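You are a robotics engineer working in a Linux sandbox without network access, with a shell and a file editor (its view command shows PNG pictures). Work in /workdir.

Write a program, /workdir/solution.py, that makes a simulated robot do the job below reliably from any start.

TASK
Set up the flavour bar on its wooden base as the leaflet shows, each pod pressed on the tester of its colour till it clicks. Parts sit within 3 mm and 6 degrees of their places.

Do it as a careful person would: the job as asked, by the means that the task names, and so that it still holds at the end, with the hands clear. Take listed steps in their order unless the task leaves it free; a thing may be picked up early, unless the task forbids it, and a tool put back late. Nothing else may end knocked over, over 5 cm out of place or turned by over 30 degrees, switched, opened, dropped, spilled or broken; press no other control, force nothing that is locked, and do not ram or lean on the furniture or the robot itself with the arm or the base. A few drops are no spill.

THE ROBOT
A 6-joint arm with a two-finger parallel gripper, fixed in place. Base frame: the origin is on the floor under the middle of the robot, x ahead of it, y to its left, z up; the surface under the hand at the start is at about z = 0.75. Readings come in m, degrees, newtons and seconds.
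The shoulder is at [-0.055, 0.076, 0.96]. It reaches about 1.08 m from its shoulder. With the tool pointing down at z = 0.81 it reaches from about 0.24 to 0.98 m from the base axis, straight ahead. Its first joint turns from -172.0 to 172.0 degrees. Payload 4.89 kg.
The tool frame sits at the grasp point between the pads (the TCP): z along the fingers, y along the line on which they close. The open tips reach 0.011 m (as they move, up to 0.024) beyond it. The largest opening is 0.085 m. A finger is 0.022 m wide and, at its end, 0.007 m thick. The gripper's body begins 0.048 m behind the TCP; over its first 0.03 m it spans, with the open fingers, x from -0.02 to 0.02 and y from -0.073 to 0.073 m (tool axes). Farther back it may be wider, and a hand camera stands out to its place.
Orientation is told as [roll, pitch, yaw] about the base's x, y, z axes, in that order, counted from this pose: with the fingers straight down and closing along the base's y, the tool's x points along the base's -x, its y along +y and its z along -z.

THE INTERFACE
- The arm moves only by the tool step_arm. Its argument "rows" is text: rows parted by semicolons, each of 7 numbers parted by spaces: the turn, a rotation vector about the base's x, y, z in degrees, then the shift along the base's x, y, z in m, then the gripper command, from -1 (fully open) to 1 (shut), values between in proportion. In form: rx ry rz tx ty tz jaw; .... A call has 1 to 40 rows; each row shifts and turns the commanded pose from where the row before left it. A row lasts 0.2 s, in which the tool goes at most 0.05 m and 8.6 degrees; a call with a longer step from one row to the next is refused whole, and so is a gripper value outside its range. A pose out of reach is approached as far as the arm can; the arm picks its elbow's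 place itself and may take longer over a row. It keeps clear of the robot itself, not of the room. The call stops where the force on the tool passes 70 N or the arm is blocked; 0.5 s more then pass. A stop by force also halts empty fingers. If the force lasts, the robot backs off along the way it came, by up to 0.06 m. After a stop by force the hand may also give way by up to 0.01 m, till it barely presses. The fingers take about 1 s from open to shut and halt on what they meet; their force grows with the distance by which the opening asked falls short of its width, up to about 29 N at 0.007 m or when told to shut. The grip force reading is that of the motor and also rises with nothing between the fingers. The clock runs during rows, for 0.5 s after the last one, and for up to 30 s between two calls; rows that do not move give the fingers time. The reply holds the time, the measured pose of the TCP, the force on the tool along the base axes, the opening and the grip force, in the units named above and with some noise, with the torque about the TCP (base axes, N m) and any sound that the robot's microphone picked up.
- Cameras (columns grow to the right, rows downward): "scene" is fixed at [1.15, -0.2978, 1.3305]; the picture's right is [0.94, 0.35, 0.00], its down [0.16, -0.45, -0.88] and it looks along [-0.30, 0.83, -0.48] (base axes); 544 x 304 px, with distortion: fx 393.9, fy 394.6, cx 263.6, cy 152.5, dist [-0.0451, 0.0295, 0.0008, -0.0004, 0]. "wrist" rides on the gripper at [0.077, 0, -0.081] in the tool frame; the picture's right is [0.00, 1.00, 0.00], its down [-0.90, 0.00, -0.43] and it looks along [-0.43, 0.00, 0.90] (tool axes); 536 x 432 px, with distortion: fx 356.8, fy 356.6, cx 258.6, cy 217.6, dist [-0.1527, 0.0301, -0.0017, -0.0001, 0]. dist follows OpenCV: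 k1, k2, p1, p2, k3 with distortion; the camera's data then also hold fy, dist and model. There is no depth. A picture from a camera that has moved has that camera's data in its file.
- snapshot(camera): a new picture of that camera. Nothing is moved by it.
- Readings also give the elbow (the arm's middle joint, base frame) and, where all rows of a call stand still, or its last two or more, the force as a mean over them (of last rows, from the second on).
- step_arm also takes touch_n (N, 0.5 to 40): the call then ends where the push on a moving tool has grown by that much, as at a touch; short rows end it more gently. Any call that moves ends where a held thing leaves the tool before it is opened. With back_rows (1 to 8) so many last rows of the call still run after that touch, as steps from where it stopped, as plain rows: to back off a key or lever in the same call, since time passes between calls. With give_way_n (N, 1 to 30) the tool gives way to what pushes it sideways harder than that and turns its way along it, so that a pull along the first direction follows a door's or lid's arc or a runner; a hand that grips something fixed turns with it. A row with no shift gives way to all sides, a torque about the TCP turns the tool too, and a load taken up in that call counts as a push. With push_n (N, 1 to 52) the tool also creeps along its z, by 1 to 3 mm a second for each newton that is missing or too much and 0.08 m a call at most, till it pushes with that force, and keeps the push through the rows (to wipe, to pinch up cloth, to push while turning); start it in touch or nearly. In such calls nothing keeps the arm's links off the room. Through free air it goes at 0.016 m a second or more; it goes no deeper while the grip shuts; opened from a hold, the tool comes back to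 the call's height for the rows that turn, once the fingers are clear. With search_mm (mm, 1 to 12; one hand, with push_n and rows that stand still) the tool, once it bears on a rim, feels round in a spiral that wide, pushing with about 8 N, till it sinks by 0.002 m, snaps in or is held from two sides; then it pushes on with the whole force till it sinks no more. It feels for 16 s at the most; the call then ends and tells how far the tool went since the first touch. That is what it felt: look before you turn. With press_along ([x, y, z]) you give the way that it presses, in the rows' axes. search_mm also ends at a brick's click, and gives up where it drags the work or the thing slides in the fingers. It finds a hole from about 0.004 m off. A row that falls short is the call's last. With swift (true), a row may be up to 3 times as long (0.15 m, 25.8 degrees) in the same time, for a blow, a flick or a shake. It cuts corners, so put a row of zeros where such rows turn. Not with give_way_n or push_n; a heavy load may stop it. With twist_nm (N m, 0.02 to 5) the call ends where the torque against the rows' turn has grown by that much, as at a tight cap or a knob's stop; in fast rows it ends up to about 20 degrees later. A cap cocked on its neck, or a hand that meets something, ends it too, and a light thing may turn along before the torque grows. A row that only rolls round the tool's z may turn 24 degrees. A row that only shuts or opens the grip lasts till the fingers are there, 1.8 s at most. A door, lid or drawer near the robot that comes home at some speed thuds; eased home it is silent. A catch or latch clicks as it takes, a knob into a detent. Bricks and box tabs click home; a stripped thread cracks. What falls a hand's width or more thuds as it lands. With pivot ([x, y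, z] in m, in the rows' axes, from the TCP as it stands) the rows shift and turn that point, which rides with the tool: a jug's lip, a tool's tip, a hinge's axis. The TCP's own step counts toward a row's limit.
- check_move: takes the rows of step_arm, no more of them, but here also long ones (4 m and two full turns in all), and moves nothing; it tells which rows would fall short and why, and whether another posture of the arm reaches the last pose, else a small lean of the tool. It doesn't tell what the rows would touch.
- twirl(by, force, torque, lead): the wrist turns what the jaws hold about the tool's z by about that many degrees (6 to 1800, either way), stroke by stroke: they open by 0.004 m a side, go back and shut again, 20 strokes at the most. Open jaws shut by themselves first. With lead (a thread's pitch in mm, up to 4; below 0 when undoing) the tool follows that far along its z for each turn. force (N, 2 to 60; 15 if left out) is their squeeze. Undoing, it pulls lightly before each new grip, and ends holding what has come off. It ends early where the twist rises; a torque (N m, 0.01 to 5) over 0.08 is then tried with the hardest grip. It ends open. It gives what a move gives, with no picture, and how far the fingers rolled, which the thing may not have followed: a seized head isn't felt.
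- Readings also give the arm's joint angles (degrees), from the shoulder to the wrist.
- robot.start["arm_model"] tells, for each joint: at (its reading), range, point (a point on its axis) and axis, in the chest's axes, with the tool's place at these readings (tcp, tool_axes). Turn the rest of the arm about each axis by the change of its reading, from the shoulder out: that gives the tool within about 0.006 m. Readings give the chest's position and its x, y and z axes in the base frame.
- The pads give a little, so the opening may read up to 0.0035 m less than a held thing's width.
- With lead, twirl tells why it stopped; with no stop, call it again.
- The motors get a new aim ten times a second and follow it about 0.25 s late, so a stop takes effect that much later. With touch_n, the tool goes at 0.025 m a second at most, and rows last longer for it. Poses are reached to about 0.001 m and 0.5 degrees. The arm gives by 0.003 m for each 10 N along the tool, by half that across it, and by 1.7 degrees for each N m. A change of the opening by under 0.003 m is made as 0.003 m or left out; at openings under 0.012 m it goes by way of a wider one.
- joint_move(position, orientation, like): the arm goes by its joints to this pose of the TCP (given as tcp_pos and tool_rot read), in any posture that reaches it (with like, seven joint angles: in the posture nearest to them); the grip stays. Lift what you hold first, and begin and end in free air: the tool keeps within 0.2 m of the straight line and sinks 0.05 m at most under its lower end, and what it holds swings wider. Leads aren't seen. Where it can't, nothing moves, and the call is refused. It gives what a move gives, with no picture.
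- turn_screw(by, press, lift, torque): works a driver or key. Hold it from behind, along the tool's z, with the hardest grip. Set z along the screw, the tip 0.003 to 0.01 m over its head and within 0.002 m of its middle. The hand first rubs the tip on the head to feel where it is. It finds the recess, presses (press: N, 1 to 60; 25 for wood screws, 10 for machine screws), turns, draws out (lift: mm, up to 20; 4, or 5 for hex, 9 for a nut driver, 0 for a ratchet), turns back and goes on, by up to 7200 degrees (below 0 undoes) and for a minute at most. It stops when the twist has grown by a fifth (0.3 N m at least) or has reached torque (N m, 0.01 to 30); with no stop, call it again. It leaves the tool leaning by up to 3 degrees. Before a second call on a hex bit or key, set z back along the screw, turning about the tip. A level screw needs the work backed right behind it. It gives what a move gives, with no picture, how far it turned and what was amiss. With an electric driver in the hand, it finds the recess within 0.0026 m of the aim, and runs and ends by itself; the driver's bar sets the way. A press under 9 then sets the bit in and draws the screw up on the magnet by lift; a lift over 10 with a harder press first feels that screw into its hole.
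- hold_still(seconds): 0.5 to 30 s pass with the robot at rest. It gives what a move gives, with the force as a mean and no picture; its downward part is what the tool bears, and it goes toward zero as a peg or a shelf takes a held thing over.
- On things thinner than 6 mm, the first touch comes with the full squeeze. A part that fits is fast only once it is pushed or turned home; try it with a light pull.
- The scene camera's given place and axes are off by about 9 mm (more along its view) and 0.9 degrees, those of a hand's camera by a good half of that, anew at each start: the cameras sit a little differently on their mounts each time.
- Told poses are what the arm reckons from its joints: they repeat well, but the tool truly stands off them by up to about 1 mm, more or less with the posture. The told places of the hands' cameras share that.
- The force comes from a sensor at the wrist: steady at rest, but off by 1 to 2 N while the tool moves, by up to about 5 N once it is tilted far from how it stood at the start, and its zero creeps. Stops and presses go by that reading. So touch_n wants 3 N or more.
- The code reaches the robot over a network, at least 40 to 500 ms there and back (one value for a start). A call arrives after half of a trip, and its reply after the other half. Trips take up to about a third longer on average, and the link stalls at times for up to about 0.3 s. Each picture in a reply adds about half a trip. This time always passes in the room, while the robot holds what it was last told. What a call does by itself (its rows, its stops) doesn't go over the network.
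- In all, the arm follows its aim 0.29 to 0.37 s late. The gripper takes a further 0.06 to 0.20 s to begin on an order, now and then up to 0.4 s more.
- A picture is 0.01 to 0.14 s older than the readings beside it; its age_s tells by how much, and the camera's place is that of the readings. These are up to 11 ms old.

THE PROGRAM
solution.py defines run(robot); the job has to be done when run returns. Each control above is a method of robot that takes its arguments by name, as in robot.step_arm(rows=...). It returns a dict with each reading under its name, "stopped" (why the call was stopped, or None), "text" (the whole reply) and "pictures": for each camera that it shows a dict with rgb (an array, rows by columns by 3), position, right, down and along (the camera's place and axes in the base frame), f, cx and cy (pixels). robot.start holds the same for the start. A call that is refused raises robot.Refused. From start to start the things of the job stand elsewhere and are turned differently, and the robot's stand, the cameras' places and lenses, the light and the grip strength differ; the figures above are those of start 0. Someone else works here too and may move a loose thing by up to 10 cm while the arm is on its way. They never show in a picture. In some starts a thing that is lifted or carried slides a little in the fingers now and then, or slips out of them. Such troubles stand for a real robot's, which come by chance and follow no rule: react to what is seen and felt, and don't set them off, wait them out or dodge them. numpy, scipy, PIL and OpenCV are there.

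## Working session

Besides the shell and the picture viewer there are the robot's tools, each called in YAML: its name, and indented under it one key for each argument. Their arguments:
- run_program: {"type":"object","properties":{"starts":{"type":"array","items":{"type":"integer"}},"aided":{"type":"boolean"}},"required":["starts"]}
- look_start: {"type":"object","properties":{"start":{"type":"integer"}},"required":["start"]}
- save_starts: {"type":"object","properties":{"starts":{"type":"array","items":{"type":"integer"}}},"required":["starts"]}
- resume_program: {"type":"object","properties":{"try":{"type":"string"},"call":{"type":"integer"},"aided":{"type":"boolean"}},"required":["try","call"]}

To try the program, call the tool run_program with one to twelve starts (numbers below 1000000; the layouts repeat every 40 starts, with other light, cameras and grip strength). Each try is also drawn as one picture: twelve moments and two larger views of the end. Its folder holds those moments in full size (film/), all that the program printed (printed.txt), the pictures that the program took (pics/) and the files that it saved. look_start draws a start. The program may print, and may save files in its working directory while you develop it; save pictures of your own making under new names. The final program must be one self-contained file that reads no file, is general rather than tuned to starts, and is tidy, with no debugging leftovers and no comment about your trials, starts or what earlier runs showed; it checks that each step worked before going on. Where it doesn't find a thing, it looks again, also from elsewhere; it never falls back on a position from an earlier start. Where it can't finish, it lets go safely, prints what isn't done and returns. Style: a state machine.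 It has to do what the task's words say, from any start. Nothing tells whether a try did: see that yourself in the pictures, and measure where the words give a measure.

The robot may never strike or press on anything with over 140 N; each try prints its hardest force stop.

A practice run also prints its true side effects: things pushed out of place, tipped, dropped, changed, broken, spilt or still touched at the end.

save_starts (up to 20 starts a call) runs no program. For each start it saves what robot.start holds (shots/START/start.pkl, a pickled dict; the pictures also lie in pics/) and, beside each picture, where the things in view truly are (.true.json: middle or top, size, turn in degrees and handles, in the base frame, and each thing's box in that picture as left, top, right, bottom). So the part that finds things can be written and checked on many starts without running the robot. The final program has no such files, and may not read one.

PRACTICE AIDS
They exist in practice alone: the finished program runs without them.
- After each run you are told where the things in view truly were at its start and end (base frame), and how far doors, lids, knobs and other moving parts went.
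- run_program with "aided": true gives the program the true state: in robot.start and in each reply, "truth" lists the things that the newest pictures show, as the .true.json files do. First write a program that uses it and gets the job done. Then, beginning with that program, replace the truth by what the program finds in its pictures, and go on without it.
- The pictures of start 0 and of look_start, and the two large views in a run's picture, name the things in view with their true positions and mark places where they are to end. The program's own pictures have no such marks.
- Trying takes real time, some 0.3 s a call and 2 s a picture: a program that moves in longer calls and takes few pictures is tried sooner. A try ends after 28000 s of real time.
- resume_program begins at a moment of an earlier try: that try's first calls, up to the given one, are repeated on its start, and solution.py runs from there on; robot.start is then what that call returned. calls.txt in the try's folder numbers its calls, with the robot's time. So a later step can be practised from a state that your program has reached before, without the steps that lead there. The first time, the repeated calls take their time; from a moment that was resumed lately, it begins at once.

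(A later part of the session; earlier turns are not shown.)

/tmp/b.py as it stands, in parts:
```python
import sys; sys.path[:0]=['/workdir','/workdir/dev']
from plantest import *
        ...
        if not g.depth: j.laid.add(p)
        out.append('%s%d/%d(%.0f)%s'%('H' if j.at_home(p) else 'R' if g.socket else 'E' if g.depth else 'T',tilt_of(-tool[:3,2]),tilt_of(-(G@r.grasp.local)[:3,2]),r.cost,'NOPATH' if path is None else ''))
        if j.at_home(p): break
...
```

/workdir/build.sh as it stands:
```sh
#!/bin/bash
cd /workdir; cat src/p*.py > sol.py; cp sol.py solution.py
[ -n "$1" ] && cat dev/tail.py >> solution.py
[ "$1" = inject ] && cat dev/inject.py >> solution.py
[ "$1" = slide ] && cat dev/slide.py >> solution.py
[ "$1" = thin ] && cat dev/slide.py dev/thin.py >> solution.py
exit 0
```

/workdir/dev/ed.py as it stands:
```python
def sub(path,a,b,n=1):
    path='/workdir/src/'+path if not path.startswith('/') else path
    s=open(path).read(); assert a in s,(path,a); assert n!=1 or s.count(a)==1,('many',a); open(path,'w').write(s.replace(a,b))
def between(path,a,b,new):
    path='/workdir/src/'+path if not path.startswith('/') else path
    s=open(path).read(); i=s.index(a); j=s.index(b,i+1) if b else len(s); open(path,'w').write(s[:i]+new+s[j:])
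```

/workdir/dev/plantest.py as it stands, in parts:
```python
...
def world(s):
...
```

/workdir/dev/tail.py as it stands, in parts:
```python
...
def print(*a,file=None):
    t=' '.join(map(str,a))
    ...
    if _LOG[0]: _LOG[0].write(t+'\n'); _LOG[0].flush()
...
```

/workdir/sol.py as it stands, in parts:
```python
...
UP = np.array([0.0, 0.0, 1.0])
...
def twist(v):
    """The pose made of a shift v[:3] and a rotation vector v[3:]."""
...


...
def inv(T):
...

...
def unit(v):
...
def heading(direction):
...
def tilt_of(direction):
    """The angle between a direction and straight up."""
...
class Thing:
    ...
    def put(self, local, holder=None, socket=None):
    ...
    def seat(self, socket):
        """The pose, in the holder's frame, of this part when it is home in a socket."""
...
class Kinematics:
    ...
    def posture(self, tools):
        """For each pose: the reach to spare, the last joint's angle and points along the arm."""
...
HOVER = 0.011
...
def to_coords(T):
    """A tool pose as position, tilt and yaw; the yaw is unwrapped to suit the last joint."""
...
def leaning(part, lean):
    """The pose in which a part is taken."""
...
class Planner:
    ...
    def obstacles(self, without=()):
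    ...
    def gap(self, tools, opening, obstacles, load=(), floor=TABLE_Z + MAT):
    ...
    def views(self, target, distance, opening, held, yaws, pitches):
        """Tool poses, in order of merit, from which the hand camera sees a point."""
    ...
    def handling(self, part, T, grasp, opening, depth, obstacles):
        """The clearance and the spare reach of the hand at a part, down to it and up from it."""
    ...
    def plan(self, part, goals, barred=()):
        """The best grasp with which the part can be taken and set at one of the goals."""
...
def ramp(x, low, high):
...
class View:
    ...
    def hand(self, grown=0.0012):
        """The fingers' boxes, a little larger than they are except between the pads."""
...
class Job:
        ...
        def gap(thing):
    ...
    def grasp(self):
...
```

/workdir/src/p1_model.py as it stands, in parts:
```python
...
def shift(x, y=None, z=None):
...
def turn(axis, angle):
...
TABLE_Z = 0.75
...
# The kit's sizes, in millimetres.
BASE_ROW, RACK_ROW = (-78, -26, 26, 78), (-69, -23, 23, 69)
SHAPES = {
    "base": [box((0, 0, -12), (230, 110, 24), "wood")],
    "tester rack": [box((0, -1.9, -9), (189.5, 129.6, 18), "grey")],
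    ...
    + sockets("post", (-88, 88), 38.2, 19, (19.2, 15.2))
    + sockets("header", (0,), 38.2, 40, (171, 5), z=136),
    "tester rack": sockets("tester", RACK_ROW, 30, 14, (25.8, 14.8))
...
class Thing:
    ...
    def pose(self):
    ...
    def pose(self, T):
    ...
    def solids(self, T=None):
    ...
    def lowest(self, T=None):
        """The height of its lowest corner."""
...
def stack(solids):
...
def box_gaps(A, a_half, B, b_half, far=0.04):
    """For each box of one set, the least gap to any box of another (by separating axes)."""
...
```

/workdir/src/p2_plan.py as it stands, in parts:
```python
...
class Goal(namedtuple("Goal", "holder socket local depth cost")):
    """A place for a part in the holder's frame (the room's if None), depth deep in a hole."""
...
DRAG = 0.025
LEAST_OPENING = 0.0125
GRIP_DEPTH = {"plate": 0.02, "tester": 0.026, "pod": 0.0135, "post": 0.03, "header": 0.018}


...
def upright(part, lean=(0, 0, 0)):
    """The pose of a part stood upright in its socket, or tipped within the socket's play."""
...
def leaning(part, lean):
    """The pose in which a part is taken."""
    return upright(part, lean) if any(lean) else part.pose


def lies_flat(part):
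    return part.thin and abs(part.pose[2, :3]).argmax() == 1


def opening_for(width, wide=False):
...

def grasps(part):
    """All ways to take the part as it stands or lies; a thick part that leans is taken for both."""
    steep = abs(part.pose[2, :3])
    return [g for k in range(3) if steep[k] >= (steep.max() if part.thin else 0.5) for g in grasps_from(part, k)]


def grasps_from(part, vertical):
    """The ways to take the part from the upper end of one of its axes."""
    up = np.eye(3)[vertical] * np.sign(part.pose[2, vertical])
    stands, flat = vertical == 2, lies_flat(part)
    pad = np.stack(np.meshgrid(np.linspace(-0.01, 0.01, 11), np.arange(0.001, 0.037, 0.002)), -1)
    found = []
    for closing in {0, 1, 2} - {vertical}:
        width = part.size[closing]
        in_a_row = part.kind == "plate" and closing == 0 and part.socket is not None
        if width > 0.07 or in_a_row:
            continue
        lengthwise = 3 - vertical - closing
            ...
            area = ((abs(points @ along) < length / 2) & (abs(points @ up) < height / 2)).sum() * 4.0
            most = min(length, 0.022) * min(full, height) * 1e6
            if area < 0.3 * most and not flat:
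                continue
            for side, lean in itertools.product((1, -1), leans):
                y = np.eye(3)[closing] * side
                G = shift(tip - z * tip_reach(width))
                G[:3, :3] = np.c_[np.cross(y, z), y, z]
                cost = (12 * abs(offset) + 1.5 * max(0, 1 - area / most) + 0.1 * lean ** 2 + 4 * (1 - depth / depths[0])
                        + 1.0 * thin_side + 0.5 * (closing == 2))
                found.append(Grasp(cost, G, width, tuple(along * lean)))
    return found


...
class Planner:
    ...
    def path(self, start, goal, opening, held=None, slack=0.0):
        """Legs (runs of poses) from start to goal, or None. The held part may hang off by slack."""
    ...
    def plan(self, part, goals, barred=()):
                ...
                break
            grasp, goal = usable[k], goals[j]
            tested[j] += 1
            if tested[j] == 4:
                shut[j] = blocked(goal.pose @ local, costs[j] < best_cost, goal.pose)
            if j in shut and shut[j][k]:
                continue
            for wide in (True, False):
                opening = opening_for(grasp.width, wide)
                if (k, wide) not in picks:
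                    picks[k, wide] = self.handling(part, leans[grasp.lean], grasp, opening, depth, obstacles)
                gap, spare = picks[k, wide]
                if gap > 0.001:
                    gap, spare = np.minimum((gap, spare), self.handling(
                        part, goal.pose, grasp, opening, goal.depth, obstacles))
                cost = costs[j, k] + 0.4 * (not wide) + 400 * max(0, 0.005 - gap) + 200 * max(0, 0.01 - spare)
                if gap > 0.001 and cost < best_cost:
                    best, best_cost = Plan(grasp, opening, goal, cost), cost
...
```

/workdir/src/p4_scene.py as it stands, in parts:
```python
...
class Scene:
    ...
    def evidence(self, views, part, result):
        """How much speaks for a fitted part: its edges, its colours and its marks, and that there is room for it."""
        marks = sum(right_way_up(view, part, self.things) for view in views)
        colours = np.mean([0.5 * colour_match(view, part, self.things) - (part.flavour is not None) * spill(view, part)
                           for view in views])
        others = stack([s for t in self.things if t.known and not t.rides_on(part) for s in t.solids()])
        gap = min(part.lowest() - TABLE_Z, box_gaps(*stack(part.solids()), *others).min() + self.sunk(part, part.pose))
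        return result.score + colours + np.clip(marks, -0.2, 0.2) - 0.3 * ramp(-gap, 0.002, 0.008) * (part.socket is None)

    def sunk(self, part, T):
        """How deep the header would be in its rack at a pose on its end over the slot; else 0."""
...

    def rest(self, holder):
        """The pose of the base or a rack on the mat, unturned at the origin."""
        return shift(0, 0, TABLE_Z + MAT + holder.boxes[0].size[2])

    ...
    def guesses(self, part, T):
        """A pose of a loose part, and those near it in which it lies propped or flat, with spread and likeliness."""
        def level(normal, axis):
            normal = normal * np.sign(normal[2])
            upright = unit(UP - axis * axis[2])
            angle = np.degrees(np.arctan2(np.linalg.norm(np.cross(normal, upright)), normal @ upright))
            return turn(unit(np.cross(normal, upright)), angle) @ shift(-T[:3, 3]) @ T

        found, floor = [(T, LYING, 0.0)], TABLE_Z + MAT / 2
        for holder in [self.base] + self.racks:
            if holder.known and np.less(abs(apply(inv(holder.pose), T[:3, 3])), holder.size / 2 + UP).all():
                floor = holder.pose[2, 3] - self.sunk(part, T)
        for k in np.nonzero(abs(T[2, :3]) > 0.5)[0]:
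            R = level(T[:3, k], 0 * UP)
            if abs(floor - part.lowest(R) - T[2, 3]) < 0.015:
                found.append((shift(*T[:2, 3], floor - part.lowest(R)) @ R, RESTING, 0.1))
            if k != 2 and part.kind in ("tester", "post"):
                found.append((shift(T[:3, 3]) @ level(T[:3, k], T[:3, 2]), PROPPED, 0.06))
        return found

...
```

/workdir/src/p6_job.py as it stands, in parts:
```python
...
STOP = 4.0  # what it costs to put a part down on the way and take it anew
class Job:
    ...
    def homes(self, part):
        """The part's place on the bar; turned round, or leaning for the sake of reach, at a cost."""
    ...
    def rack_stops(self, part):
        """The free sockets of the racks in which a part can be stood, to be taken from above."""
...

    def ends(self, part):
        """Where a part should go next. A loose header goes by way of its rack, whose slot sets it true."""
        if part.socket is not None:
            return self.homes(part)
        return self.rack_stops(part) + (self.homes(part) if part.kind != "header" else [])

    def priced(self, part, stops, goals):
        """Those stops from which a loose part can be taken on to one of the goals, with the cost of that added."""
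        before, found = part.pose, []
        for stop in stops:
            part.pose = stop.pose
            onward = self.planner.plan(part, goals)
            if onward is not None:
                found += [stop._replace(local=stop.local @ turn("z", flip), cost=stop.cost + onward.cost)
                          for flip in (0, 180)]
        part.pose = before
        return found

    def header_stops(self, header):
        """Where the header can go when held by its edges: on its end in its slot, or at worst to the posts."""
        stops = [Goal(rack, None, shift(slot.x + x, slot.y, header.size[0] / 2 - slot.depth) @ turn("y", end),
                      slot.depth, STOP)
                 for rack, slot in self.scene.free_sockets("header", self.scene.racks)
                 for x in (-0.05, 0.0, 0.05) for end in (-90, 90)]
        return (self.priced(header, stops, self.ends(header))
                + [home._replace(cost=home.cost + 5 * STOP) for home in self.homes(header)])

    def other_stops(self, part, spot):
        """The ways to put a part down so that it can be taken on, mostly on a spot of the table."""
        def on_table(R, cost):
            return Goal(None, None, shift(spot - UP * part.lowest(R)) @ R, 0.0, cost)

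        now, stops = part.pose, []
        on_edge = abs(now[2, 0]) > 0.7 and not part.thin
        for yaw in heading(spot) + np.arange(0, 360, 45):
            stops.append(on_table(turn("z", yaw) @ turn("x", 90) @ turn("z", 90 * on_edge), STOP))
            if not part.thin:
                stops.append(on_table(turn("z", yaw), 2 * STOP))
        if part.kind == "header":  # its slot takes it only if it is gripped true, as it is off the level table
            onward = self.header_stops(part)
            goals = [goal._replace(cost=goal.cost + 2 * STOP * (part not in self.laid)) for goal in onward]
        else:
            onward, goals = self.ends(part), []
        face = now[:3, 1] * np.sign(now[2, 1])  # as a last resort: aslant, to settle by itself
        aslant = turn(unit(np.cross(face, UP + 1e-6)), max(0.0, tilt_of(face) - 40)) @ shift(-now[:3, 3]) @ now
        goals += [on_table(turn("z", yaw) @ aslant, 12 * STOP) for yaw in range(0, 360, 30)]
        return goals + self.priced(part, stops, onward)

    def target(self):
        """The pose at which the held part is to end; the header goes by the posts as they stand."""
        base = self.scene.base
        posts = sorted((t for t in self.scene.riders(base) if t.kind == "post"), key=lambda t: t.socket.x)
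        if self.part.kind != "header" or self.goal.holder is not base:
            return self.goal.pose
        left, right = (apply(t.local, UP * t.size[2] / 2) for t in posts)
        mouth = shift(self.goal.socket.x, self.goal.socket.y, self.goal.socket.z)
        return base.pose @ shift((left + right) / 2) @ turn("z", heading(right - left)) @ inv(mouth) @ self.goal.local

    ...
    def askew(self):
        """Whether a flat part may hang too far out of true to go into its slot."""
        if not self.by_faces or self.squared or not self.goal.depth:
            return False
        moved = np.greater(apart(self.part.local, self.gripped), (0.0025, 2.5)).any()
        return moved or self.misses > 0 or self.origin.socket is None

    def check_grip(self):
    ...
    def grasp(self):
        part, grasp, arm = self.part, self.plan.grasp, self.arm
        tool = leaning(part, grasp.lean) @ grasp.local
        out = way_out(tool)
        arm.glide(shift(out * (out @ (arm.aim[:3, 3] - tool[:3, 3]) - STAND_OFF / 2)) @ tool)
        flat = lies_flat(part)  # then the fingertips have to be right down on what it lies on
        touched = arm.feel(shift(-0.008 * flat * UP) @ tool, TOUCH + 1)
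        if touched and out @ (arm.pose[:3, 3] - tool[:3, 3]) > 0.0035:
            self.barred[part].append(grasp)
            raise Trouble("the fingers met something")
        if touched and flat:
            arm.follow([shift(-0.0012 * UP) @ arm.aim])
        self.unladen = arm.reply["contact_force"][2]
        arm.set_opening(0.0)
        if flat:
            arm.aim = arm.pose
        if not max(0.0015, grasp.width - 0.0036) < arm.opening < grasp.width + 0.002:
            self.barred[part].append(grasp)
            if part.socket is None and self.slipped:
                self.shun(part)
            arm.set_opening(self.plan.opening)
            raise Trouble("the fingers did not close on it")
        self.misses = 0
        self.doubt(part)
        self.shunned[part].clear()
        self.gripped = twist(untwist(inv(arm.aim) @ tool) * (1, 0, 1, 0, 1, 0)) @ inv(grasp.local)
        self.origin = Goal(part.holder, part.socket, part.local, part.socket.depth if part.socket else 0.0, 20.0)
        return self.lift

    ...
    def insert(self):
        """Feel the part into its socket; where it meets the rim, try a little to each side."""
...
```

```bash
cd /workdir; cat src/p3x_finder.py
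```

```text
# ------------------------------------------------------------------ finding a loose part

CORNERS = np.array(list(itertools.product((-1, 1), repeat=3)))
BOX_EDGES = np.array([(i, j) for i, j in itertools.combinations(range(8), 2) if (CORNERS[i] != CORNERS[j]).sum() == 1])
STRIPE = np.array([[(end * x, 0.0019, end * MARKS["header"][1]) for x in np.linspace(0.069, -0.069, 12)]
                   for end in (1, -1)])  # the flavours' colours along the header, upright and upside down
NEUTRAL = 0.3  # the worth of a spot that is hidden, or that shows a known thing


class Clues:
    """A picture without its distortion, as maps of what speaks for a missing part."""

    TURNS = 16

    def __init__(self, view, part, things):
        self.view, self.eye, self.look = view, view.pose[:3, 3], part.boxes[0].look
        self.centres = np.array([b.centre - part.boxes[0].centre for b in part.boxes])
        self.halves = np.array([b.size / 2 - 0.2 * b.radius for b in part.boxes])
        K = np.eye(3)
        K[[0, 1], [0, 1]], K[:2, 2] = view.focal, view.centre
        self.matrix = K @ view.pose[:3, :3].T
        self.rgb = np.maximum(cv2.undistort(view.rgb, K, view.distortion), 0)
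        self.depth, alike, explained = self.render(things)
        self.colour = likeness(self.rgb, self.look).astype(np.float32)
        self.fillings = np.array([likeness(self.rgb, b.look) for b in part.boxes])
        vivid = self.rgb ** 1.6  # a narrow stripe pales in the blur
        self.flavours = np.array([likeness(vivid, f) for f in FLAVOURS]) if part.kind == "header" else None
        grain, smooth = (cv2.undistort(image, K, view.distortion) for image in (view.grain, view.smooth))
        if self.look == "metal":
            self.fillings *= ramp(cv2.erode(grain, np.ones((3, 3))), 0.07, 0.025)
        else:
            self.fillings[0][alike] *= NEUTRAL
        if part.flavour:
            smooth = 1.0
        ys, xs = np.mgrid[-6:7, -6:7]
        sides = []
        for angle in np.arange(self.TURNS) * 2 * np.pi / self.TURNS:
            c, s = np.cos(angle), np.sin(angle)
            kernel = np.exp(-0.5 * ((xs * c + ys * s - 1.8) / 0.6) ** 2 - 0.5 * ((ys * c - xs * s) / 2.5) ** 2)
            side = cv2.filter2D(self.rgb, -1, (kernel / kernel.sum()).astype(np.float32))
            sides.append((side, likeness(side, self.look)))
        edges, faint = [], 0.1 if self.look == "metal" else 0.18
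        for (outer, beyond), (inner, within) in zip(sides, sides[self.TURNS // 2:] + sides):
            strength = contrast(inner, outer)[0]
            strength = np.maximum(1.3 * strength - cv2.GaussianBlur(strength, (0, 0), 4), 0)  # not shade or weave
            worth = (0.08 + 0.92 * within) * (1 - faint * beyond) * strength ** 2 / (strength ** 2 + faint ** 2)
            worth = np.minimum(worth * (0.15 + 0.85 * smooth), np.where(explained, NEUTRAL, 1)).astype(np.float32)
            edges.append(cv2.GaussianBlur(cv2.dilate(worth, np.ones((2, 2))) / 2 + worth / 2, (0, 0), 0.8))
        self.edges = np.array(edges)

    def project(self, points):
        """Pixels and depths."""
        q = (points - self.eye) @ self.matrix.T
        return q[..., :2] / np.maximum(q[..., 2:], 1e-3), q[..., 2]

    def rays(self, pixels):
        return np.concatenate([pixels, np.ones_like(pixels[..., :1])], -1) @ np.linalg.inv(self.matrix).T

    def render(self, things):
        """For each pixel: the depth of the known thing there, if it looks like the part, if it has an edge."""
        known = [t for t in things if t.known]
        solids = [(T, half, b.look) for t in known for (T, half), b in zip(t.solids(), t.boxes)]
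        solids += [(t.pose @ shift(s.x, s.y, s.z), np.r_[s.mouth, 0.001] / 2, "hole")
                   for t in known for s in t.sockets if s.z < 0.1]
        solids += [(T, half, "hole") for T, half in self.view.hand(0.002)]
        depth, faces = np.full(self.rgb.shape[:2], 9.0), np.zeros(self.rgb.shape[:2], np.uint16)
        for n, (T, half, _) in enumerate(solids):
            corners, distances = self.project(apply(T, CORNERS * half))
            if distances.min() < 0.01:
                continue
            hull = cv2.convexHull(np.rint(corners).astype(np.int32))
            ys, xs = np.nonzero(cv2.fillConvexPoly(np.zeros(faces.shape, np.uint8), hull, 1))
            start, ray = apply(inv(T), self.eye), self.rays(np.c_[xs, ys]) @ T[:3, :3] + 1e-12
            enter = np.minimum((-half - start) / ray, (half - start) / ray)
            front = enter.max(1) < depth[ys, xs]
            depth[ys[front], xs[front]] = enter.max(1)[front]
            faces[ys[front], xs[front]] = 3 * (n + 1) + enter.argmax(1)[front]
        looks = np.array([""] + [look.replace("wood", "tobacco") for _, _, look in solids])
        alike, holes = ((looks == look).astype(np.uint8)[faces // 3] for look in (self.look, "hole"))
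        near = np.ones((3, 3))
        edges = holes + (cv2.morphologyEx(faces, cv2.MORPH_GRADIENT, near) > 0)
        return depth, cv2.dilate(alike, near) > 0, cv2.dilate(edges, near) > 0

    def read(self, maps, layers, pixels, depths):
        x, y = (np.clip(np.rint(pixels[..., k]), 0, self.view.shape[k] - 1).astype(int) for k in (0, 1))
        return np.where(self.view.within(pixels) & (depths < self.depth[y, x] + 0.006), maps[layers, y, x], NEUTRAL)

    def along(self, ends, depths, inside):
        """The mean worth of stretches of outline, given a pixel on the inner side of each."""
        way = ends[..., 1, :] - ends[..., 0, :]
        normals = way[..., ::-1] * (1, -1)
        normals *= np.sign(((ends[..., 0, :] - inside) * normals).sum(-1, keepdims=True))
        turns = np.rint(np.arctan2(normals[..., 1:], normals[..., :1]) * self.TURNS / (2 * np.pi)).astype(int)
        t = np.linspace(0.1, 0.9, 6)
        return self.read(self.edges, turns % self.TURNS, ends[..., :1, :] + t[:, None] * way[..., None, :],
                         depths[..., :1] + t * np.diff(depths)).mean(-1)

    def either_side(self, ends, depths):
        across = (ends[..., 1, :] - ends[..., 0, :])[..., ::-1] * (1, -1)
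        return np.maximum(*(self.along(ends, depths, ends[..., 0, :] + k * across) for k in (1, -1)))

    def lines(self):
        """The straight edges that may belong to the part, by their two ends."""
        detector = cv2.createLineSegmentDetector(cv2.LSD_REFINE_STD)
        found = [detector.detect(np.clip(image, 0, 255).astype(np.uint8))[0]
                 for image in (230 + 110 * np.log(self.rgb.mean(-1) + 0.08), 100 * self.colour)]
        ends = np.concatenate([f.reshape(-1, 2, 2) for f in found if f is not None] + [np.zeros((0, 2, 2))])
        length = np.linalg.norm(ends[:, 1] - ends[:, 0], axis=1)
        merit = (self.either_side(ends, np.zeros((len(ends), 2))) - NEUTRAL) * np.sqrt(length) * (length > 7)
        return ends[np.argsort(-merit)[:min(150, (merit > 0).sum())]]

    def merit(self, poses):
        """How well the part would suit the picture with its main box at each of the poses."""
        R, middle, half = poses[:, :3, :3], poses[:, :3, 3], self.halves[0]
        corners, depths = self.project(middle[:, None] + (CORNERS * half) @ R.transpose(0, 2, 1))
        eye = np.einsum("ni,nij->nj", self.eye - middle, R)
        borders = (CORNERS[BOX_EDGES].sum(1) / 2 * eye[:, None] > half).sum(-1) == 1
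        chosen = np.argsort(~borders, axis=1)[:, :6]
        rows = np.arange(len(poses))[:, None]
        ends, end_depths = (a[rows[..., None], BOX_EDGES[chosen]] for a in (corners, depths))
        weights = borders[rows, chosen] * np.sqrt(np.linalg.norm(ends[:, :, 1] - ends[:, :, 0], axis=-1)) + 1e-6
        rim = (self.along(ends, end_depths, corners.mean(1, keepdims=True)) * weights).sum(1) / weights.sum(1)
        spots = np.concatenate([CORNERS * half * 0.3] + [c + CORNERS * h * 0.7 for c, h in zip(self.centres, self.halves)])
        pixels, depths = self.project(middle[:, None] + spots @ R.transpose(0, 2, 1))
        rays, fronts = (spots - eye[:, None]).transpose(2, 0, 1) + 1e-12, []
        for centre, size in zip(self.centres, self.halves):
            a, b = ((centre + k * size - eye).T[..., None] / rays for k in (-1, 1))
            enter = np.minimum(a, b).max(0)
            fronts.append(np.where(enter < np.maximum(a, b).min(0), enter, 9.0))
        filled = self.read(self.fillings, np.argmin(fronts, 0), pixels, depths * np.min(fronts, 0)).mean(1)
        if self.flavours is not None:
            return 0.5 * rim + 0.12 * filled + 0.38 * self.striped(poses, eye)
        share = 0.3 if len(fronts) == 1 else 0.55
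        return (1 - share) * rim + share * filled

    def striped(self, poses, eye):
        """How well the header's stripe shows on the face that is turned to the eye."""
        facing = poses[:, :3, :3] * np.c_[np.sign(eye[:, [1, 1]]), np.ones(len(eye))][:, None]
        pixels, depths = self.project(poses[:, None, None, :3, 3] + STRIPE @ facing.transpose(0, 2, 1)[:, None])
        shown = self.read(self.flavours, np.arange(12) // 3, pixels, depths).mean(-1).max(-1)
        return NEUTRAL + (shown - NEUTRAL) * ramp(abs(unit(eye)[:, 1]), 0.1, 0.3)


def space_lines(clues, longest):
    """Edges that the pictures agree on, by their two ends in space."""
    lines = [c.lines() for c in clues]
    found = []
    for (a, seen_a), (b, seen_b) in itertools.permutations(zip(clues, lines), 2):
        rays, sight = a.rays(seen_a), b.rays(seen_b)
        planes = np.cross(sight[:, 0], sight[:, 1])
        reach = (planes @ (b.eye - a.eye))[None, :, None] / (np.einsum("aek,bk->abe", rays, planes) + 1e-12)
        ends = a.eye + reach[..., None] * rays[:, None]
        way = seen_b[:, 1] - seen_b[:, 0]
        share = ((b.project(ends)[0] - seen_b[:, :1]) * way[:, None]).sum(-1) / (way ** 2).sum(-1)[:, None]
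        overlap = np.minimum(share.max(-1), 1) - np.maximum(share.min(-1), 0)
        length = np.linalg.norm(ends[:, :, 1] - ends[:, :, 0], axis=-1)
        found.append(ends[(overlap > 0.5 * np.maximum(np.ptp(share, axis=-1), 0.6)) & (length < 1.1 * longest)
                          & (abs(ends[..., 2] - TABLE_Z - 0.1) < 0.106).all(-1)])
    ends = np.concatenate(found)
    length = np.linalg.norm(ends[:, 1] - ends[:, 0], axis=1)
    merit = (np.mean([c.either_side(*c.project(ends)) for c in clues], 0) - NEUTRAL) * np.sqrt(length)
    return ends[np.argsort(-merit)[:120]]


def boxes_along(ends, half):
    """The poses in which a box has one of its edges on a line."""
    poses = []
    length, middle = np.linalg.norm(ends[1] - ends[0]), ends.mean(0)
    rolls = np.radians(np.arange(0, 360, 10))[:, None]
    for k, sign in itertools.product(np.nonzero(2 * half > max(0.85 * length, 0.008))[0], (1, -1)):
        way = sign * unit(ends[1] - ends[0])
        level = unit(np.cross(way, UP + 1e-6))
        first = level * np.cos(rolls) + np.cross(way, level) * np.sin(rolls)
        R = np.roll(np.stack([way + 0 * first, first, np.cross(way, first)], -1), k, -1)
        spare = half[k] - length / 2
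        for slide in (0, spare, -spare) if spare > 0.002 else (0,):
            T = np.tile(np.eye(4), (len(R), 1, 1))
            T[:, :3, :3], T[:, :3, 3] = R, middle + slide * way - R @ (half * (np.arange(3) != k))
            poses.append(T)
    return poses


def sightings(views, part, things, count=10):
    """The likeliest poses of a loose part, however it stands, lies or leans."""
    clues = [Clues(view, part, things) for view in views]
    half = clues[0].halves[0]
    holders = [t.solids()[0] for t in things if t.kind in HOLDERS and t.known]
    random = np.random.default_rng(0)

    def merit(poses):
        corners = poses[:, None, :3, 3] + np.r_[CORNERS * half, [(0, 0, 0)]] @ poses[:, :3, :3].transpose(0, 2, 1)
        gap = corners[..., 2].min(1) - TABLE_Z - MAT / 2
        for T, size in holders:
            local = apply(inv(T), corners)
            local[..., :2] = abs(local[..., :2])
            gap = np.minimum(gap, (local - size).max(-1).min(-1))
        return np.mean([c.merit(poses) for c in clues], 0) - 0.15 * ramp(abs(gap), 0.003, 0.014)

    def distinct(poses, merits, most):
        """The best poses, no two alike and not too many in one place."""
        kept, outlines = [], np.zeros((0, 8, 3))
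        for k in np.argsort(-merits)[:6000]:
            corners = apply(poses[k], CORNERS * half)
            offsets = np.linalg.norm(outlines[:, :, None] - corners, axis=-1).min(1).max(1)
            if (offsets > 0.005).all() and (offsets < 0.02 + 1.5 * half.max()).sum() < 0.3 * most:
                kept.append(k)
                outlines = np.r_[outlines, [corners]]
            if len(kept) == most:
                break
        return poses[kept], merits[kept]

    seeds = [T for ends in space_lines(clues, 2 * half.max()) for T in boxes_along(ends, half)]
    if not seeds:
        return []
    poses = np.concatenate(seeds)
    poses = poses[poses[:, 2, 3] - abs(poses[:, 2, :3]) @ half > TABLE_Z - 0.008]
    poses, _ = distinct(poses, merit(poses), 60)
    arms = np.hypot(np.roll(half, 1), np.roll(half, 2))
    for size in (0.003, 0.002, 0.0015, 0.001, 0.001, 0.0007, 0.0005):
        steps = random.normal(size=(60, 6)) * size * (random.random((60, 6)) < 0.5) * np.r_[1, 1, 1, np.degrees(1 / arms)]
        trials = poses[:, None] @ np.array([np.eye(4)] + [twist(s) for s in steps])
        merits = merit(trials.reshape(-1, 4, 4)).reshape(len(poses), -1)
        poses, merits = trials[np.arange(len(poses)), merits.argmax(1)], merits.max(1)
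    return [(m, T @ shift(-part.boxes[0].centre)) for T, m in zip(*distinct(poses, merits, count))]


def right_way_up(view, part, things):
    """Above zero if the part's print or groove shows where it should, below if at the other end."""
    if part.kind not in MARKS:
        return 0.0
    face, height = MARKS[part.kind]
    eye = apply(inv(part.pose), view.pose[:3, 3])
    points = np.zeros((2, 31, 3))
    points[..., face] = np.sign(eye[face]) * part.size[face] / 2
    points[..., 1 - face] = np.linspace(-0.33, 0.33, 31) * part.size[1 - face]
    points[..., 2] = [[height], [-height]]
    world = apply(part.pose, points)
    pixels = view.project(world)
    others = [s for t in things if t.known and t is not part for s in t.solids()]
    seen = view.within(pixels).all(0) & ~view.hidden(world.reshape(-1, 3), others + view.hand()).reshape(2, -1).any(0)
    if seen.mean() < 0.6:
        return 0.0
    marked, plain = np.log(np.maximum(view.sample(pixels)[:, seen], 0) + 0.1).std(1).mean(-1)
    return float((marked - plain) * ramp(abs(unit(eye)[face]), 0.2, 0.5))
```

```bash
cd /workdir; cp -r src dev/src_before_perch; export OMP_NUM_THREADS=1; cat > /tmp/e.py <<'EOF'
import sys; sys.path.insert(0,'/workdir/dev')
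from ed import *
sub('p2_plan.py','''def lies_flat(part):
    return part.thin and abs(part.pose[2, :3]).argmax() == 1
''','''def perched(T):
    """Whether a pose is that of the header lying across the tops of the posts."""
    return T[2, 3] > TABLE_Z + 0.15 and abs(T[2, 1]) > 0.9


def lies_flat(part):
    return part.thin and abs(part.pose[2, :3]).argmax() == 1 and not perched(part.pose)
''')
between('p2_plan.py','def grasps(part):','    stands, flat =','''def grasps(part):
    """All ways to take the part as it stands or lies; a thick part that leans is taken for both."""
    if perched(part.pose):
        return grasps_from(part, 2, 1)
    upward = part.pose[2, :3]
    return [g for k in range(3) if abs(upward[k]) >= (abs(upward).max() if part.thin else 0.5)
            for g in grasps_from(part, k, np.sign(upward[k]))]


def grasps_from(part, vertical, end):
    """The ways to take the part from one end of one of its axes."""
    up = np.eye(3)[vertical] * end
''')
between('p4_scene.py','        gap = min(part.lowest() - TABLE_Z','    def rest(self','''        gap = min(part.lowest() - TABLE_Z, box_gaps(*stack(part.solids()), *others).min())
        return result.score + colours + np.clip(marks, -0.2, 0.2) - 0.3 * ramp(-gap, 0.002, 0.008) * (part.socket is None)

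''')
sub('p4_scene.py','''                floor = holder.pose[2, 3] - self.sunk(part, T)
''','''                floor = holder.pose[2, 3]
''')
sub('p4_scene.py','''        for k in np.nonzero(abs(T[2, :3]) > 0.5)[0]:
            R = level''','''        if perched(T):
            floor = self.base.pose[2, 3] + POST_TOP / 1000
        for k in np.nonzero(abs(T[2, :3]) > 0.5)[0]:
            R = level''')
sub('p1_model.py','''BASE_ROW, RACK_ROW = (-78, -26, 26, 78), (-69, -23, 23, 69)
''','''BASE_ROW, RACK_ROW = (-78, -26, 26, 78), (-69, -23, 23, 69)
POST_TOP = 136  # above the base
''')
sub('p1_model.py','(171, 5), z=136)','(171, 5), z=POST_TOP)')
between('p6_job.py','    def ends(self, part):','    def priced(','''    def ends(self, part):
        """Where a part should go next. A header from the table goes by way of its rack, whose slot sets it true."""
        if part.socket is not None:
            return self.homes(part)
        return self.rack_stops(part) + (self.homes(part) if part.kind != "header" or perched(part.pose) else [])

''')
between('p6_job.py','    def header_stops(','    def other_stops(','''    def header_stops(self, header):
        """Where the header can go when held by its edges: flat across the posts, or at worst between them."""
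        base, slot = self.places[header]
        stops = [Goal(base, None, shift(slot.x, slot.y, slot.z + header.size[1] / 2) @ turn("x", side), 0.0, STOP)
                 for side in (90, -90)]
        return (self.priced(header, stops, self.homes(header) + self.rack_stops(header))
                + [home._replace(cost=home.cost + 5 * STOP) for home in self.homes(header)])

''')
sub('p6_job.py','''        if part.kind == "header":  # its slot takes it only if it is gripped true, as it is off the level table''','''        if part.kind == "header":  # it is gripped true only when taken off the level table''')
sub('p6_job.py','''        mouth = shift(self.goal.socket.x, self.goal.socket.y, self.goal.socket.z)
''','''        slot = self.places[self.part][1]
        mouth = shift(slot.x, slot.y, slot.z)
''')
sub('p6_job.py','''        return moved or self.misses > 0 or self.origin.socket is None
''','''        return moved or self.misses > 0 or not (self.origin.socket or perched(self.origin.pose))
''')
EOF
python /tmp/e.py; ./build.sh; sed -i "s/'E' if g.depth else 'T'/'P' if g.holder else 'T'/" /tmp/b.py; (python /tmp/b.py $(seq 0 2 39) > /tmp/b0.txt 2>&1 & python /tmp/b.py $(seq 1 2 39) > /tmp/b1.txt 2>&1; wait); cat /tmp/b0.txt /tmp/b1.txt
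```

```text
0 4s T0/0(18) P0/0(12) H90/4(6)
2 3s T0/0(17) P0/0(11) H90/4(5)
4 3s T0/0(17) P0/0(11) H90/10(5)
6 3s T0/0(19) P0/0(13) H90/10(10)
8 16s T0/0(50) T0/0(50) T0/0(50) T0/0(50) T0/0(50) T0/0(50)
10 16s T0/0(50) T0/0(50) T0/0(50) T0/0(50) T0/0(50) T0/0(50)
12 3s T0/0(17) P0/0(11) H90/0(5)
14 4s T0/0(19) P0/0(13) H89/35(10)
16 4s T0/0(17) P0/0(11) H90/19(5)
18 3s T0/0(18) P0/0(12) H90/25(6)
20 3s T0/0(17) P0/0(11) H90/4(5)
22 3s T0/0(17) P0/0(11) H90/0(5)
24 3s T0/0(18) P0/0(12) H89/25(6)
26 3s T0/0(17) P0/0(11) H90/0(5)
28 4s T0/0(19) P0/0(13) H90/35(7)
30 4s T0/0(18) P0/0(12) H90/25(6)
32 4s T0/0(22) P0/0(16) H90/65(13)
34 3s T0/0(17) P0/0(11) H90/0(5)
36 3s T0/0(17) P0/0(11) H90/10(5)
38 4s T0/0(18) P0/0(12) H90/0(6)
1 3s T0/0(17) P0/0(11) H90/0(5)
3 13s T0/0(50) T0/0(50) T0/0(50) T0/0(50) T0/0(50) T0/0(50)
5 3s T0/0(17) P0/0(11) H90/10(5)
7 3s T0/0(18) P0/0(12) H90/25(6)
9 3s T0/0(17) P0/0(11) H90/0(5)
11 4s T0/0(17) P0/0(11) H90/0(5)
13 3s T0/0(19) P0/0(13) H90/45(7)
15 3s T0/0(18) P0/0(12) H90/25(6)
17 4s T4/4(17) P4/4(11) H90/0(5)
19 3s T0/0(18) P0/0(12) H90/10(9)
21 13s T0/0(50) T0/0(50) T0/0(50) T0/0(50) T0/0(50) T0/0(50)
23 3s T0/0(17) P0/0(11) H90/4(5)
25 3s T0/0(19) P0/0(13) H90/4(10)
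27 3s T0/0(17) P0/0(11) H90/14(5)
29 3s T0/0(19) P0/0(13) H90/40(7)
31 3s T0/0(19) P0/0(13) H89/35(10)
33 3s T0/0(22) P0/0(16) H89/25(13)
35 3s T0/0(18) P0/0(12) H90/25(6)
37 3s T0/0(17) P0/0(11) H90/0(5)
39 18s T0/0(50) T0/0(50) T0/0(50) T0/0(50) T0/0(50) T0/0(50)
```

```bash
cd /workdir; export OMP_NUM_THREADS=1; cat > /tmp/c.py <<'EOF'
import sys; sys.path[:0]=['/workdir','/workdir/dev']
from plantest import *
for s in map(int,sys.argv[1:]):
    j=world(s); sc=j.scene
    for p in sc.parts[:-1]: h,sk=j.places[p]; p.put(p.seat(sk),h,sk)
    p=j.part=sc.parts[-1]; B=sc.base.pose
    r=j.planner.plan(p,j.homes(p))
    print(s,'base r %.3f bearing %.0f yaw-rel %.0f'%(np.hypot(*B[:2,3]),heading(B[:3,3]),heading(B[:3,1])-heading(B[:3,3])),'normal',r.cost,r.grasp.local[:3,3],tilt_of(r.grasp.local[:3,2]*-1))
    base,slot=j.places[p]; obs=j.planner.obstacles([p])
    for side in (90,-90):
        p.put(base.pose@shift(slot.x,slot.y,slot.z+0.0019)@turn('x',side))
        G=grasps(p); tools=p.pose@np.array([g.local for g in G]); sp,roll,_,_=j.planner.kin.posture(tools)
        ok=(sp>0.001)&(abs(roll)<j.planner.kin.roll_limit-4)
        h=[j.planner.handling(p,p.pose,g,0.0125,0,obs)[0]>0.001 for g,o in zip(G,ok) if o]
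        r=j.planner.plan(p,j.homes(p)+j.rack_stops(p))
        print('  side',side,len(G),ok.sum(),sum(h),r and r.cost)
        stop=Goal(base,None,shift(slot.x,slot.y,slot.z+0.0019)@turn('x',side),0,0)
        c=sc.base.pose[:3,3]*(1,1,0); spot=c-0.24*unit(c)+UP*TABLE_Z
        p.put(shift(spot+UP*0.0019)@turn('z',20)@turn('x',90)); r=j.planner.plan(p,[stop,stop._replace(local=stop.local@turn('z',180))]); print('   to perch',r and r.cost)
EOF
python /tmp/c.py 8 10 3 21 39
```

```text
8 base r 0.909 bearing 38 yaw-rel 16 normal 3.1393454979627293 [-0.0510721   0.          0.03324923] 29.999999999999993
  side 90 2610 1758 0 None
   to perch 2.722765855999424
  side -90 2610 0 0 None
   to perch 2.7865431566357968
10 base r 0.798 bearing 26 yaw-rel -12 normal 1.4591786386280519 [-0.04911625  0.          0.03505677] 19.999999999999993
  side 90 2610 1668 0 None
   to perch 2.0443525181839504
  side -90 2610 0 0 None
   to perch 2.0339327039084183
3 base r 0.874 bearing 34 yaw-rel -165 normal 0.4128790122770876 [-0.00267378  0.          0.03616374] 10.000000000000012
  side 90 2610 0 0 None
   to perch 2.0970944490477286
  side -90 2610 1816 34 None
   to perch 2.0118433122848782
21 base r 0.918 bearing 31 yaw-rel -171 normal 4.759128739474145 [-0.0730721   0.          0.03324923] 29.999999999999993
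  side 90 2610 0 0 None
   to perch 2.0773387697175636
  side -90 2610 1726 2 None
   to perch 2.016936365286447
39 base r 0.915 bearing 37 yaw-rel 4 normal 7.5978883189590505 [0.05713535 0.         0.02934993] 45.0
  side 90 2610 1768 0 None
   to perch None
  side -90 2610 0 0 None
   to perch 7.617303709784117
```

```bash
cd /workdir; export OMP_NUM_THREADS=1; cat > /tmp/c.py <<'EOF'
import sys; sys.path[:0]=['/workdir','/workdir/dev']
from plantest import *
np.set_printoptions(suppress=True,precision=3,linewidth=200)
for s in map(int,sys.argv[1:]):
    j=world(s); sc=j.scene; pl=j.planner
    for p in sc.parts[:-1]: h,sk=j.places[p]; p.put(p.seat(sk),h,sk)
    p=j.part=sc.parts[-1]; B=sc.base.pose
    base,slot=j.places[p]; obs=j.planner.obstacles([p])
    print(s,'link',pl.kin.link,'tool',pl.kin.tool,'side',pl.kin.side,'yawrel %.0f'%(heading(B[:3,1])-heading(B[:3,3])))
    for side in (90,-90):
        p.put(base.pose@shift(slot.x,slot.y,slot.z+0.0019)@turn('x',side))
        G=sorted(grasps(p),key=lambda g:g.cost+tilt_of(-g.local[:3,2])/100); tools=p.pose@np.array([g.local for g in G]); sp,roll,chain,rad=pl.kin.posture(tools)
        ok=(sp>0.001)&(abs(roll)<pl.kin.roll_limit-4)
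        for k in np.nonzero(ok)[0][:2]:
            print(side,'gap',pl.handling(p,p.pose,G[k],0.0125,0,obs),'noobs',pl.gap([tools[k]],0.0125,stack([])),'chain z',chain[k,:,2])
        r=pl.plan(p,j.homes(p))
        if r:
            T=p.pose@r.grasp.local; print(' plan z dir',heading(T[:3,2])-heading(B[:3,3]),pl.kin.posture(T[None])[2][0,:,2])
EOF
python /tmp/c.py 10 22 2
```

```text
10 link 0.10001534012849263 tool 0.24199486 side 0.1339437564492572 yawrel -12
90 gap (np.float64(-0.08611534012849267), np.float64(0.14814316819553283)) noobs -0.08611534012849267 chain z [0.914 0.914 0.914 0.864 0.814 0.769 0.814 0.814 0.814 0.869 0.921 0.972 1.024 1.076 1.127 1.179]
90 gap (np.float64(-0.08611534012849267), np.float64(0.14814316819553283)) noobs -0.08611534012849267 chain z [0.914 0.914 0.914 0.864 0.814 0.769 0.814 0.814 0.814 0.869 0.921 0.972 1.024 1.076 1.127 1.179]
22 link 0.10001742072084564 tool 0.24209191 side 0.13394339352044138 yawrel 93
90 gap (np.float64(0.01565000000000001), np.float64(0.001894251149704207)) noobs 0.04 chain z [0.914 0.914 0.914 0.964 1.014 1.059 1.014 1.014 1.014 1.022 1.029 1.036 1.044 1.051 1.058 1.066]
90 gap (np.float64(0.01565000000000001), np.float64(0.001894251149704207)) noobs 0.04 chain z [0.914 0.914 0.914 0.964 1.014 1.059 1.014 1.014 1.014 1.022 1.029 1.036 1.044 1.051 1.058 1.066]
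 plan z dir 92.90895589707767 [0.914 0.914 0.914 0.964 1.014 1.059 1.014 1.014 1.014 1.025 1.036 1.046 1.057 1.068 1.078 1.089]
-90 gap (-1.0, np.float64(-0.011236940976251764)) noobs -0.08611742072084563 chain z [0.914 0.914 0.914 0.864 0.814 0.769 0.814 0.814 0.814 0.861 0.905 0.95  0.994 1.038 1.082 1.126]
-90 gap (-1.0, np.float64(-0.011236940976251764)) noobs -0.08611742072084563 chain z [0.914 0.914 0.914 0.864 0.814 0.769 0.814 0.814 0.814 0.861 0.905 0.95  0.994 1.038 1.082 1.126]
2 link 0.09997809129275426 tool 0.24209597 side 0.13396858328870864 yawrel -100
90 gap (-1.0, np.float64(-0.010780294233805755)) noobs -0.08607809129275426 chain z [0.914 0.914 0.914 0.864 0.814 0.769 0.814 0.814 0.814 0.866 0.915 0.964 1.013 1.062 1.111 1.159]
90 gap (-1.0, np.float64(-0.010780294233805755)) noobs -0.08607809129275426 chain z [0.914 0.914 0.914 0.864 0.814 0.769 0.814 0.814 0.814 0.866 0.915 0.964 1.013 1.062 1.111 1.159]
-90 gap (np.float64(0.04), np.float64(0.00814865039817443)) noobs 0.04 chain z [0.914 0.914 0.914 0.964 1.014 1.059 1.014 1.014 1.014 1.041 1.067 1.092 1.118 1.143 1.169 1.195]
-90 gap (np.float64(0.04), np.float64(0.00814865039817443)) noobs 0.04 chain z [0.914 0.914 0.914 0.964 1.014 1.059 1.014 1.014 1.014 1.041 1.067 1.092 1.118 1.143 1.169 1.195]
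 plan z dir 84.5806496559402 [0.914 0.914 0.914 0.964 1.014 1.059 1.014 1.014 1.014 1.038 1.061 1.084 1.107 1.129 1.152 1.175]
```

```bash
cd /workdir; export OMP_NUM_THREADS=1; cat > /tmp/e.py <<'EOF'
import sys; sys.path.insert(0,'/workdir/dev')
from ed import *
sub('p6_job.py','''        return moved or self.misses > 0 or not (self.origin.socket or perched(self.origin.pose))
''','''        return moved or self.misses > 0 or self.origin.socket is None
''')
sub('p2_plan.py','''    """The pose in which a part is taken."""
    return upright(part, lean) if any(lean) else part.pose
''','''    """The pose in which a part is taken. A perched header tips over the posts' far edges as the fingers shut."""
    if perched(part.pose):
        edge = shift(0, -np.sign(part.pose[2, 1]) * part.size[1] / 2, -0.007)
        return part.pose @ edge @ twist(np.r_[0, 0, -0.005, lean]) @ inv(edge)
    return upright(part, lean) if any(lean) else part.pose
''')
sub('p2_plan.py','''        if flat:
            depths = [0.001]
        else:
            depths = [full] if part.socket else [full, full - 0.002, 0.6 * full]
        thin_side = closing == 1 and part.kind in ("tester", "pod", "post")
        leans = (0, -2, 2, -3, 3) + (-4, 4) * (part.kind == "header") if part.socket and closing == 1 else (0,)
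''','''        depths, leans = [0.001] if flat else [full] if part.socket else [full, full - 0.002, 0.6 * full], [0]
        if perched(part.pose):
            depths, leans = [full], [-TIP_UP * np.sign(part.pose[2, 1])]
        elif part.socket and closing == 1:
            leans = [0, -2, 2, -3, 3] + [-4, 4] * (part.kind == "header")
        thin_side = closing == 1 and part.kind in ("tester", "pod", "post")
''')
sub('p2_plan.py','0.1 * lean ** 2 + 4 * (1','0.1 * lean ** 2 * bool(part.socket) + 4 * (1')
sub('p2_plan.py','''LEAST_OPENING = 0.0125
''','''LEAST_OPENING = 0.0125
TIP_UP = 25  # how far a perched header is tipped up, so that the wrist stays well above the table
''')
sub('p2_plan.py','''                opening = opening_for(grasp.width, wide)
''','''                opening = opening_for(grasp.width, wide) + 0.036 * perched(part.pose)
''')
EOF
python /tmp/e.py; ./build.sh; (python /tmp/b.py $(seq 0 2 39) > /tmp/b0.txt 2>&1 & python /tmp/b.py $(seq 1 2 39) > /tmp/b1.txt 2>&1; wait); cat /tmp/b0.txt /tmp/b1.txt
```

```text
0 3s T0/0(15) P0/0(9) H65/0(3)
2 3s T0/0(15) P0/0(9) H65/0(3)
4 3s T0/0(15) P0/0(9) H65/0(3)
6 3s T0/0(15) P0/0(9) H65/10(6)
8 7s T0/0(16) P14/14(10) H67/25(4)
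10 3s T0/0(15) P0/0(9) H65/0(3)
12 3s T0/0(15) P0/0(9) H65/0(3)
14 3s T0/0(15) P0/0(9) H65/10(3)
16 3s T0/0(15) P0/0(9) H65/0(3)
18 3s T0/0(15) P0/0(9) H65/10(3)
20 3s T0/0(15) P0/0(9) H65/0(3)
22 3s T0/0(15) P0/0(9) H65/0(3)
24 3s T0/0(15) P0/0(9) H65/10(3)
26 3s T0/0(15) P0/0(9) H65/0(3)
28 3s T0/0(15) P0/0(9) H65/0(3)
30 3s T0/0(15) P0/0(9) H65/4(3)
32 3s T0/0(15) P0/0(9) H65/0(3)
34 3s T0/0(15) P0/0(9) H65/0(3)
36 3s T0/0(15) P0/0(9) H65/0(3)
38 3s T0/0(15) P0/0(9) H65/0(3)
1 3s T0/0(15) P0/0(9) H65/0(3)
3 3s T0/0(15) P0/0(9) H65/0(3)
5 3s T0/0(15) P0/0(9) H65/0(3)
7 3s T0/0(15) P0/0(9) H65/14(3)
9 3s T0/0(15) P0/0(9) H65/0(3)
11 3s T0/0(15) P0/0(9) H65/0(3)
13 3s T0/0(15) P0/0(9) H65/0(3)
15 3s T0/0(15) P0/0(9) H65/14(3)
17 3s T4/4(15) P4/4(9) H65/0(3)
19 3s T0/0(15) P0/0(9) H65/4(3)
21 3s T0/0(15) P0/0(9) H65/0(3)
23 3s T0/0(15) P0/0(9) H65/0(3)
25 4s T0/0(15) P0/0(9) H65/0(3)NOPATH
27 4s T0/0(15) P0/0(9) H65/4(3)NOPATH
29 3s T0/0(15) P0/0(9) H65/0(3)
31 3s T0/0(15) P0/0(9) H65/14(3)
33 3s T0/0(15) P0/0(9) H67/25(6)
35 3s T0/0(15) P0/0(9) H65/10(3)
37 3s T0/0(15) P0/0(9) H65/0(3)
39 10s T0/0(26) P45/45(20) R68/29(8) H45/45(11)
```

```bash
cd /workdir; export OMP_NUM_THREADS=1; cat > /tmp/c.py <<'EOF'
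import sys; sys.path[:0]=['/workdir','/workdir/dev']
from plantest import *
np.set_printoptions(suppress=True,precision=3,linewidth=200)
for s in map(int,sys.argv[1:]):
    j=world(s); sc=j.scene; pl=j.planner
    for p in sc.parts[:-1]: h,sk=j.places[p]; p.put(p.seat(sk),h,sk)
    p=j.part=sc.parts[-1]; B=sc.base.pose
    base,slot=j.places[p]; obs=j.planner.obstacles([p])
    for side in (90,-90):
      for flip in (0,180):
        p.put(base.pose@shift(slot.x,slot.y,slot.z+0.0019)@turn('x',side)@turn('z',flip))
        r=pl.plan(p,j.homes(p))
        if r:
            T=leaning(p,r.grasp.lean)@r.grasp.local; a=shift(UP*0.03)@T; b=shift(UP*(r.goal.depth+HOVER))@r.goal.pose@r.grasp.local
            view=next(pl.views(p.pose[:3,3],0.31,0.05,None,(0,),(0,-10,-20)))
            pin=pl.path(view,shift(-0.04*T[:3,2])@T,r.opening)
            sc.hand.put(a); p.put(inv(r.grasp.local),sc.hand)
            print(s,side,flip,'%.1f'%r.cost,'in',pin is not None,'out',pl.path(a,b,r.grasp.width,p) is not None,pl.kin.posture(np.array([T,a,b]))[:2],to_coords(a)[3:],to_coords(b)[3:])
EOF
python /tmp/c.py 25 27
```

```text
25 -90 0 2.7 in True out True (array([0.016, 0.016, 0.021]), array([-29.427, -29.427,   3.383])) [61.459 21.162 19.   ] [ 0. -0. 19.]
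25 -90 180 3.0 in True out False (array([0.016, 0.016, 0.021]), array([150.573, 150.573,   3.383])) [ 61.459  21.162 199.   ] [ 0. -0. 19.]
27 90 0 4.1 in True out True (array([0.006, 0.006, 0.142]), array([51.333, 51.333, 10.701])) [-62.482 -17.916  16.   ] [ 0. -0. 16.]
27 90 180 4.3 in True out True (array([0.006, 0.006, 0.064]), array([-128.667, -128.667,    9.536])) [-62.482 -17.916 196.   ] [ 0. -0. 16.]
27 -90 0 2.7 in True out True (array([0.013, 0.013, 0.103]), array([-20.868, -20.868,  10.086])) [62.482 17.916 16.   ] [ 0. -0. 16.]
27 -90 180 3.1 in False out False (array([0.016, 0.016, 0.126]), array([151.103, 151.103,  10.352])) [ 60.566  23.874 199.187] [ 1.378 -4.806 16.   ]
```

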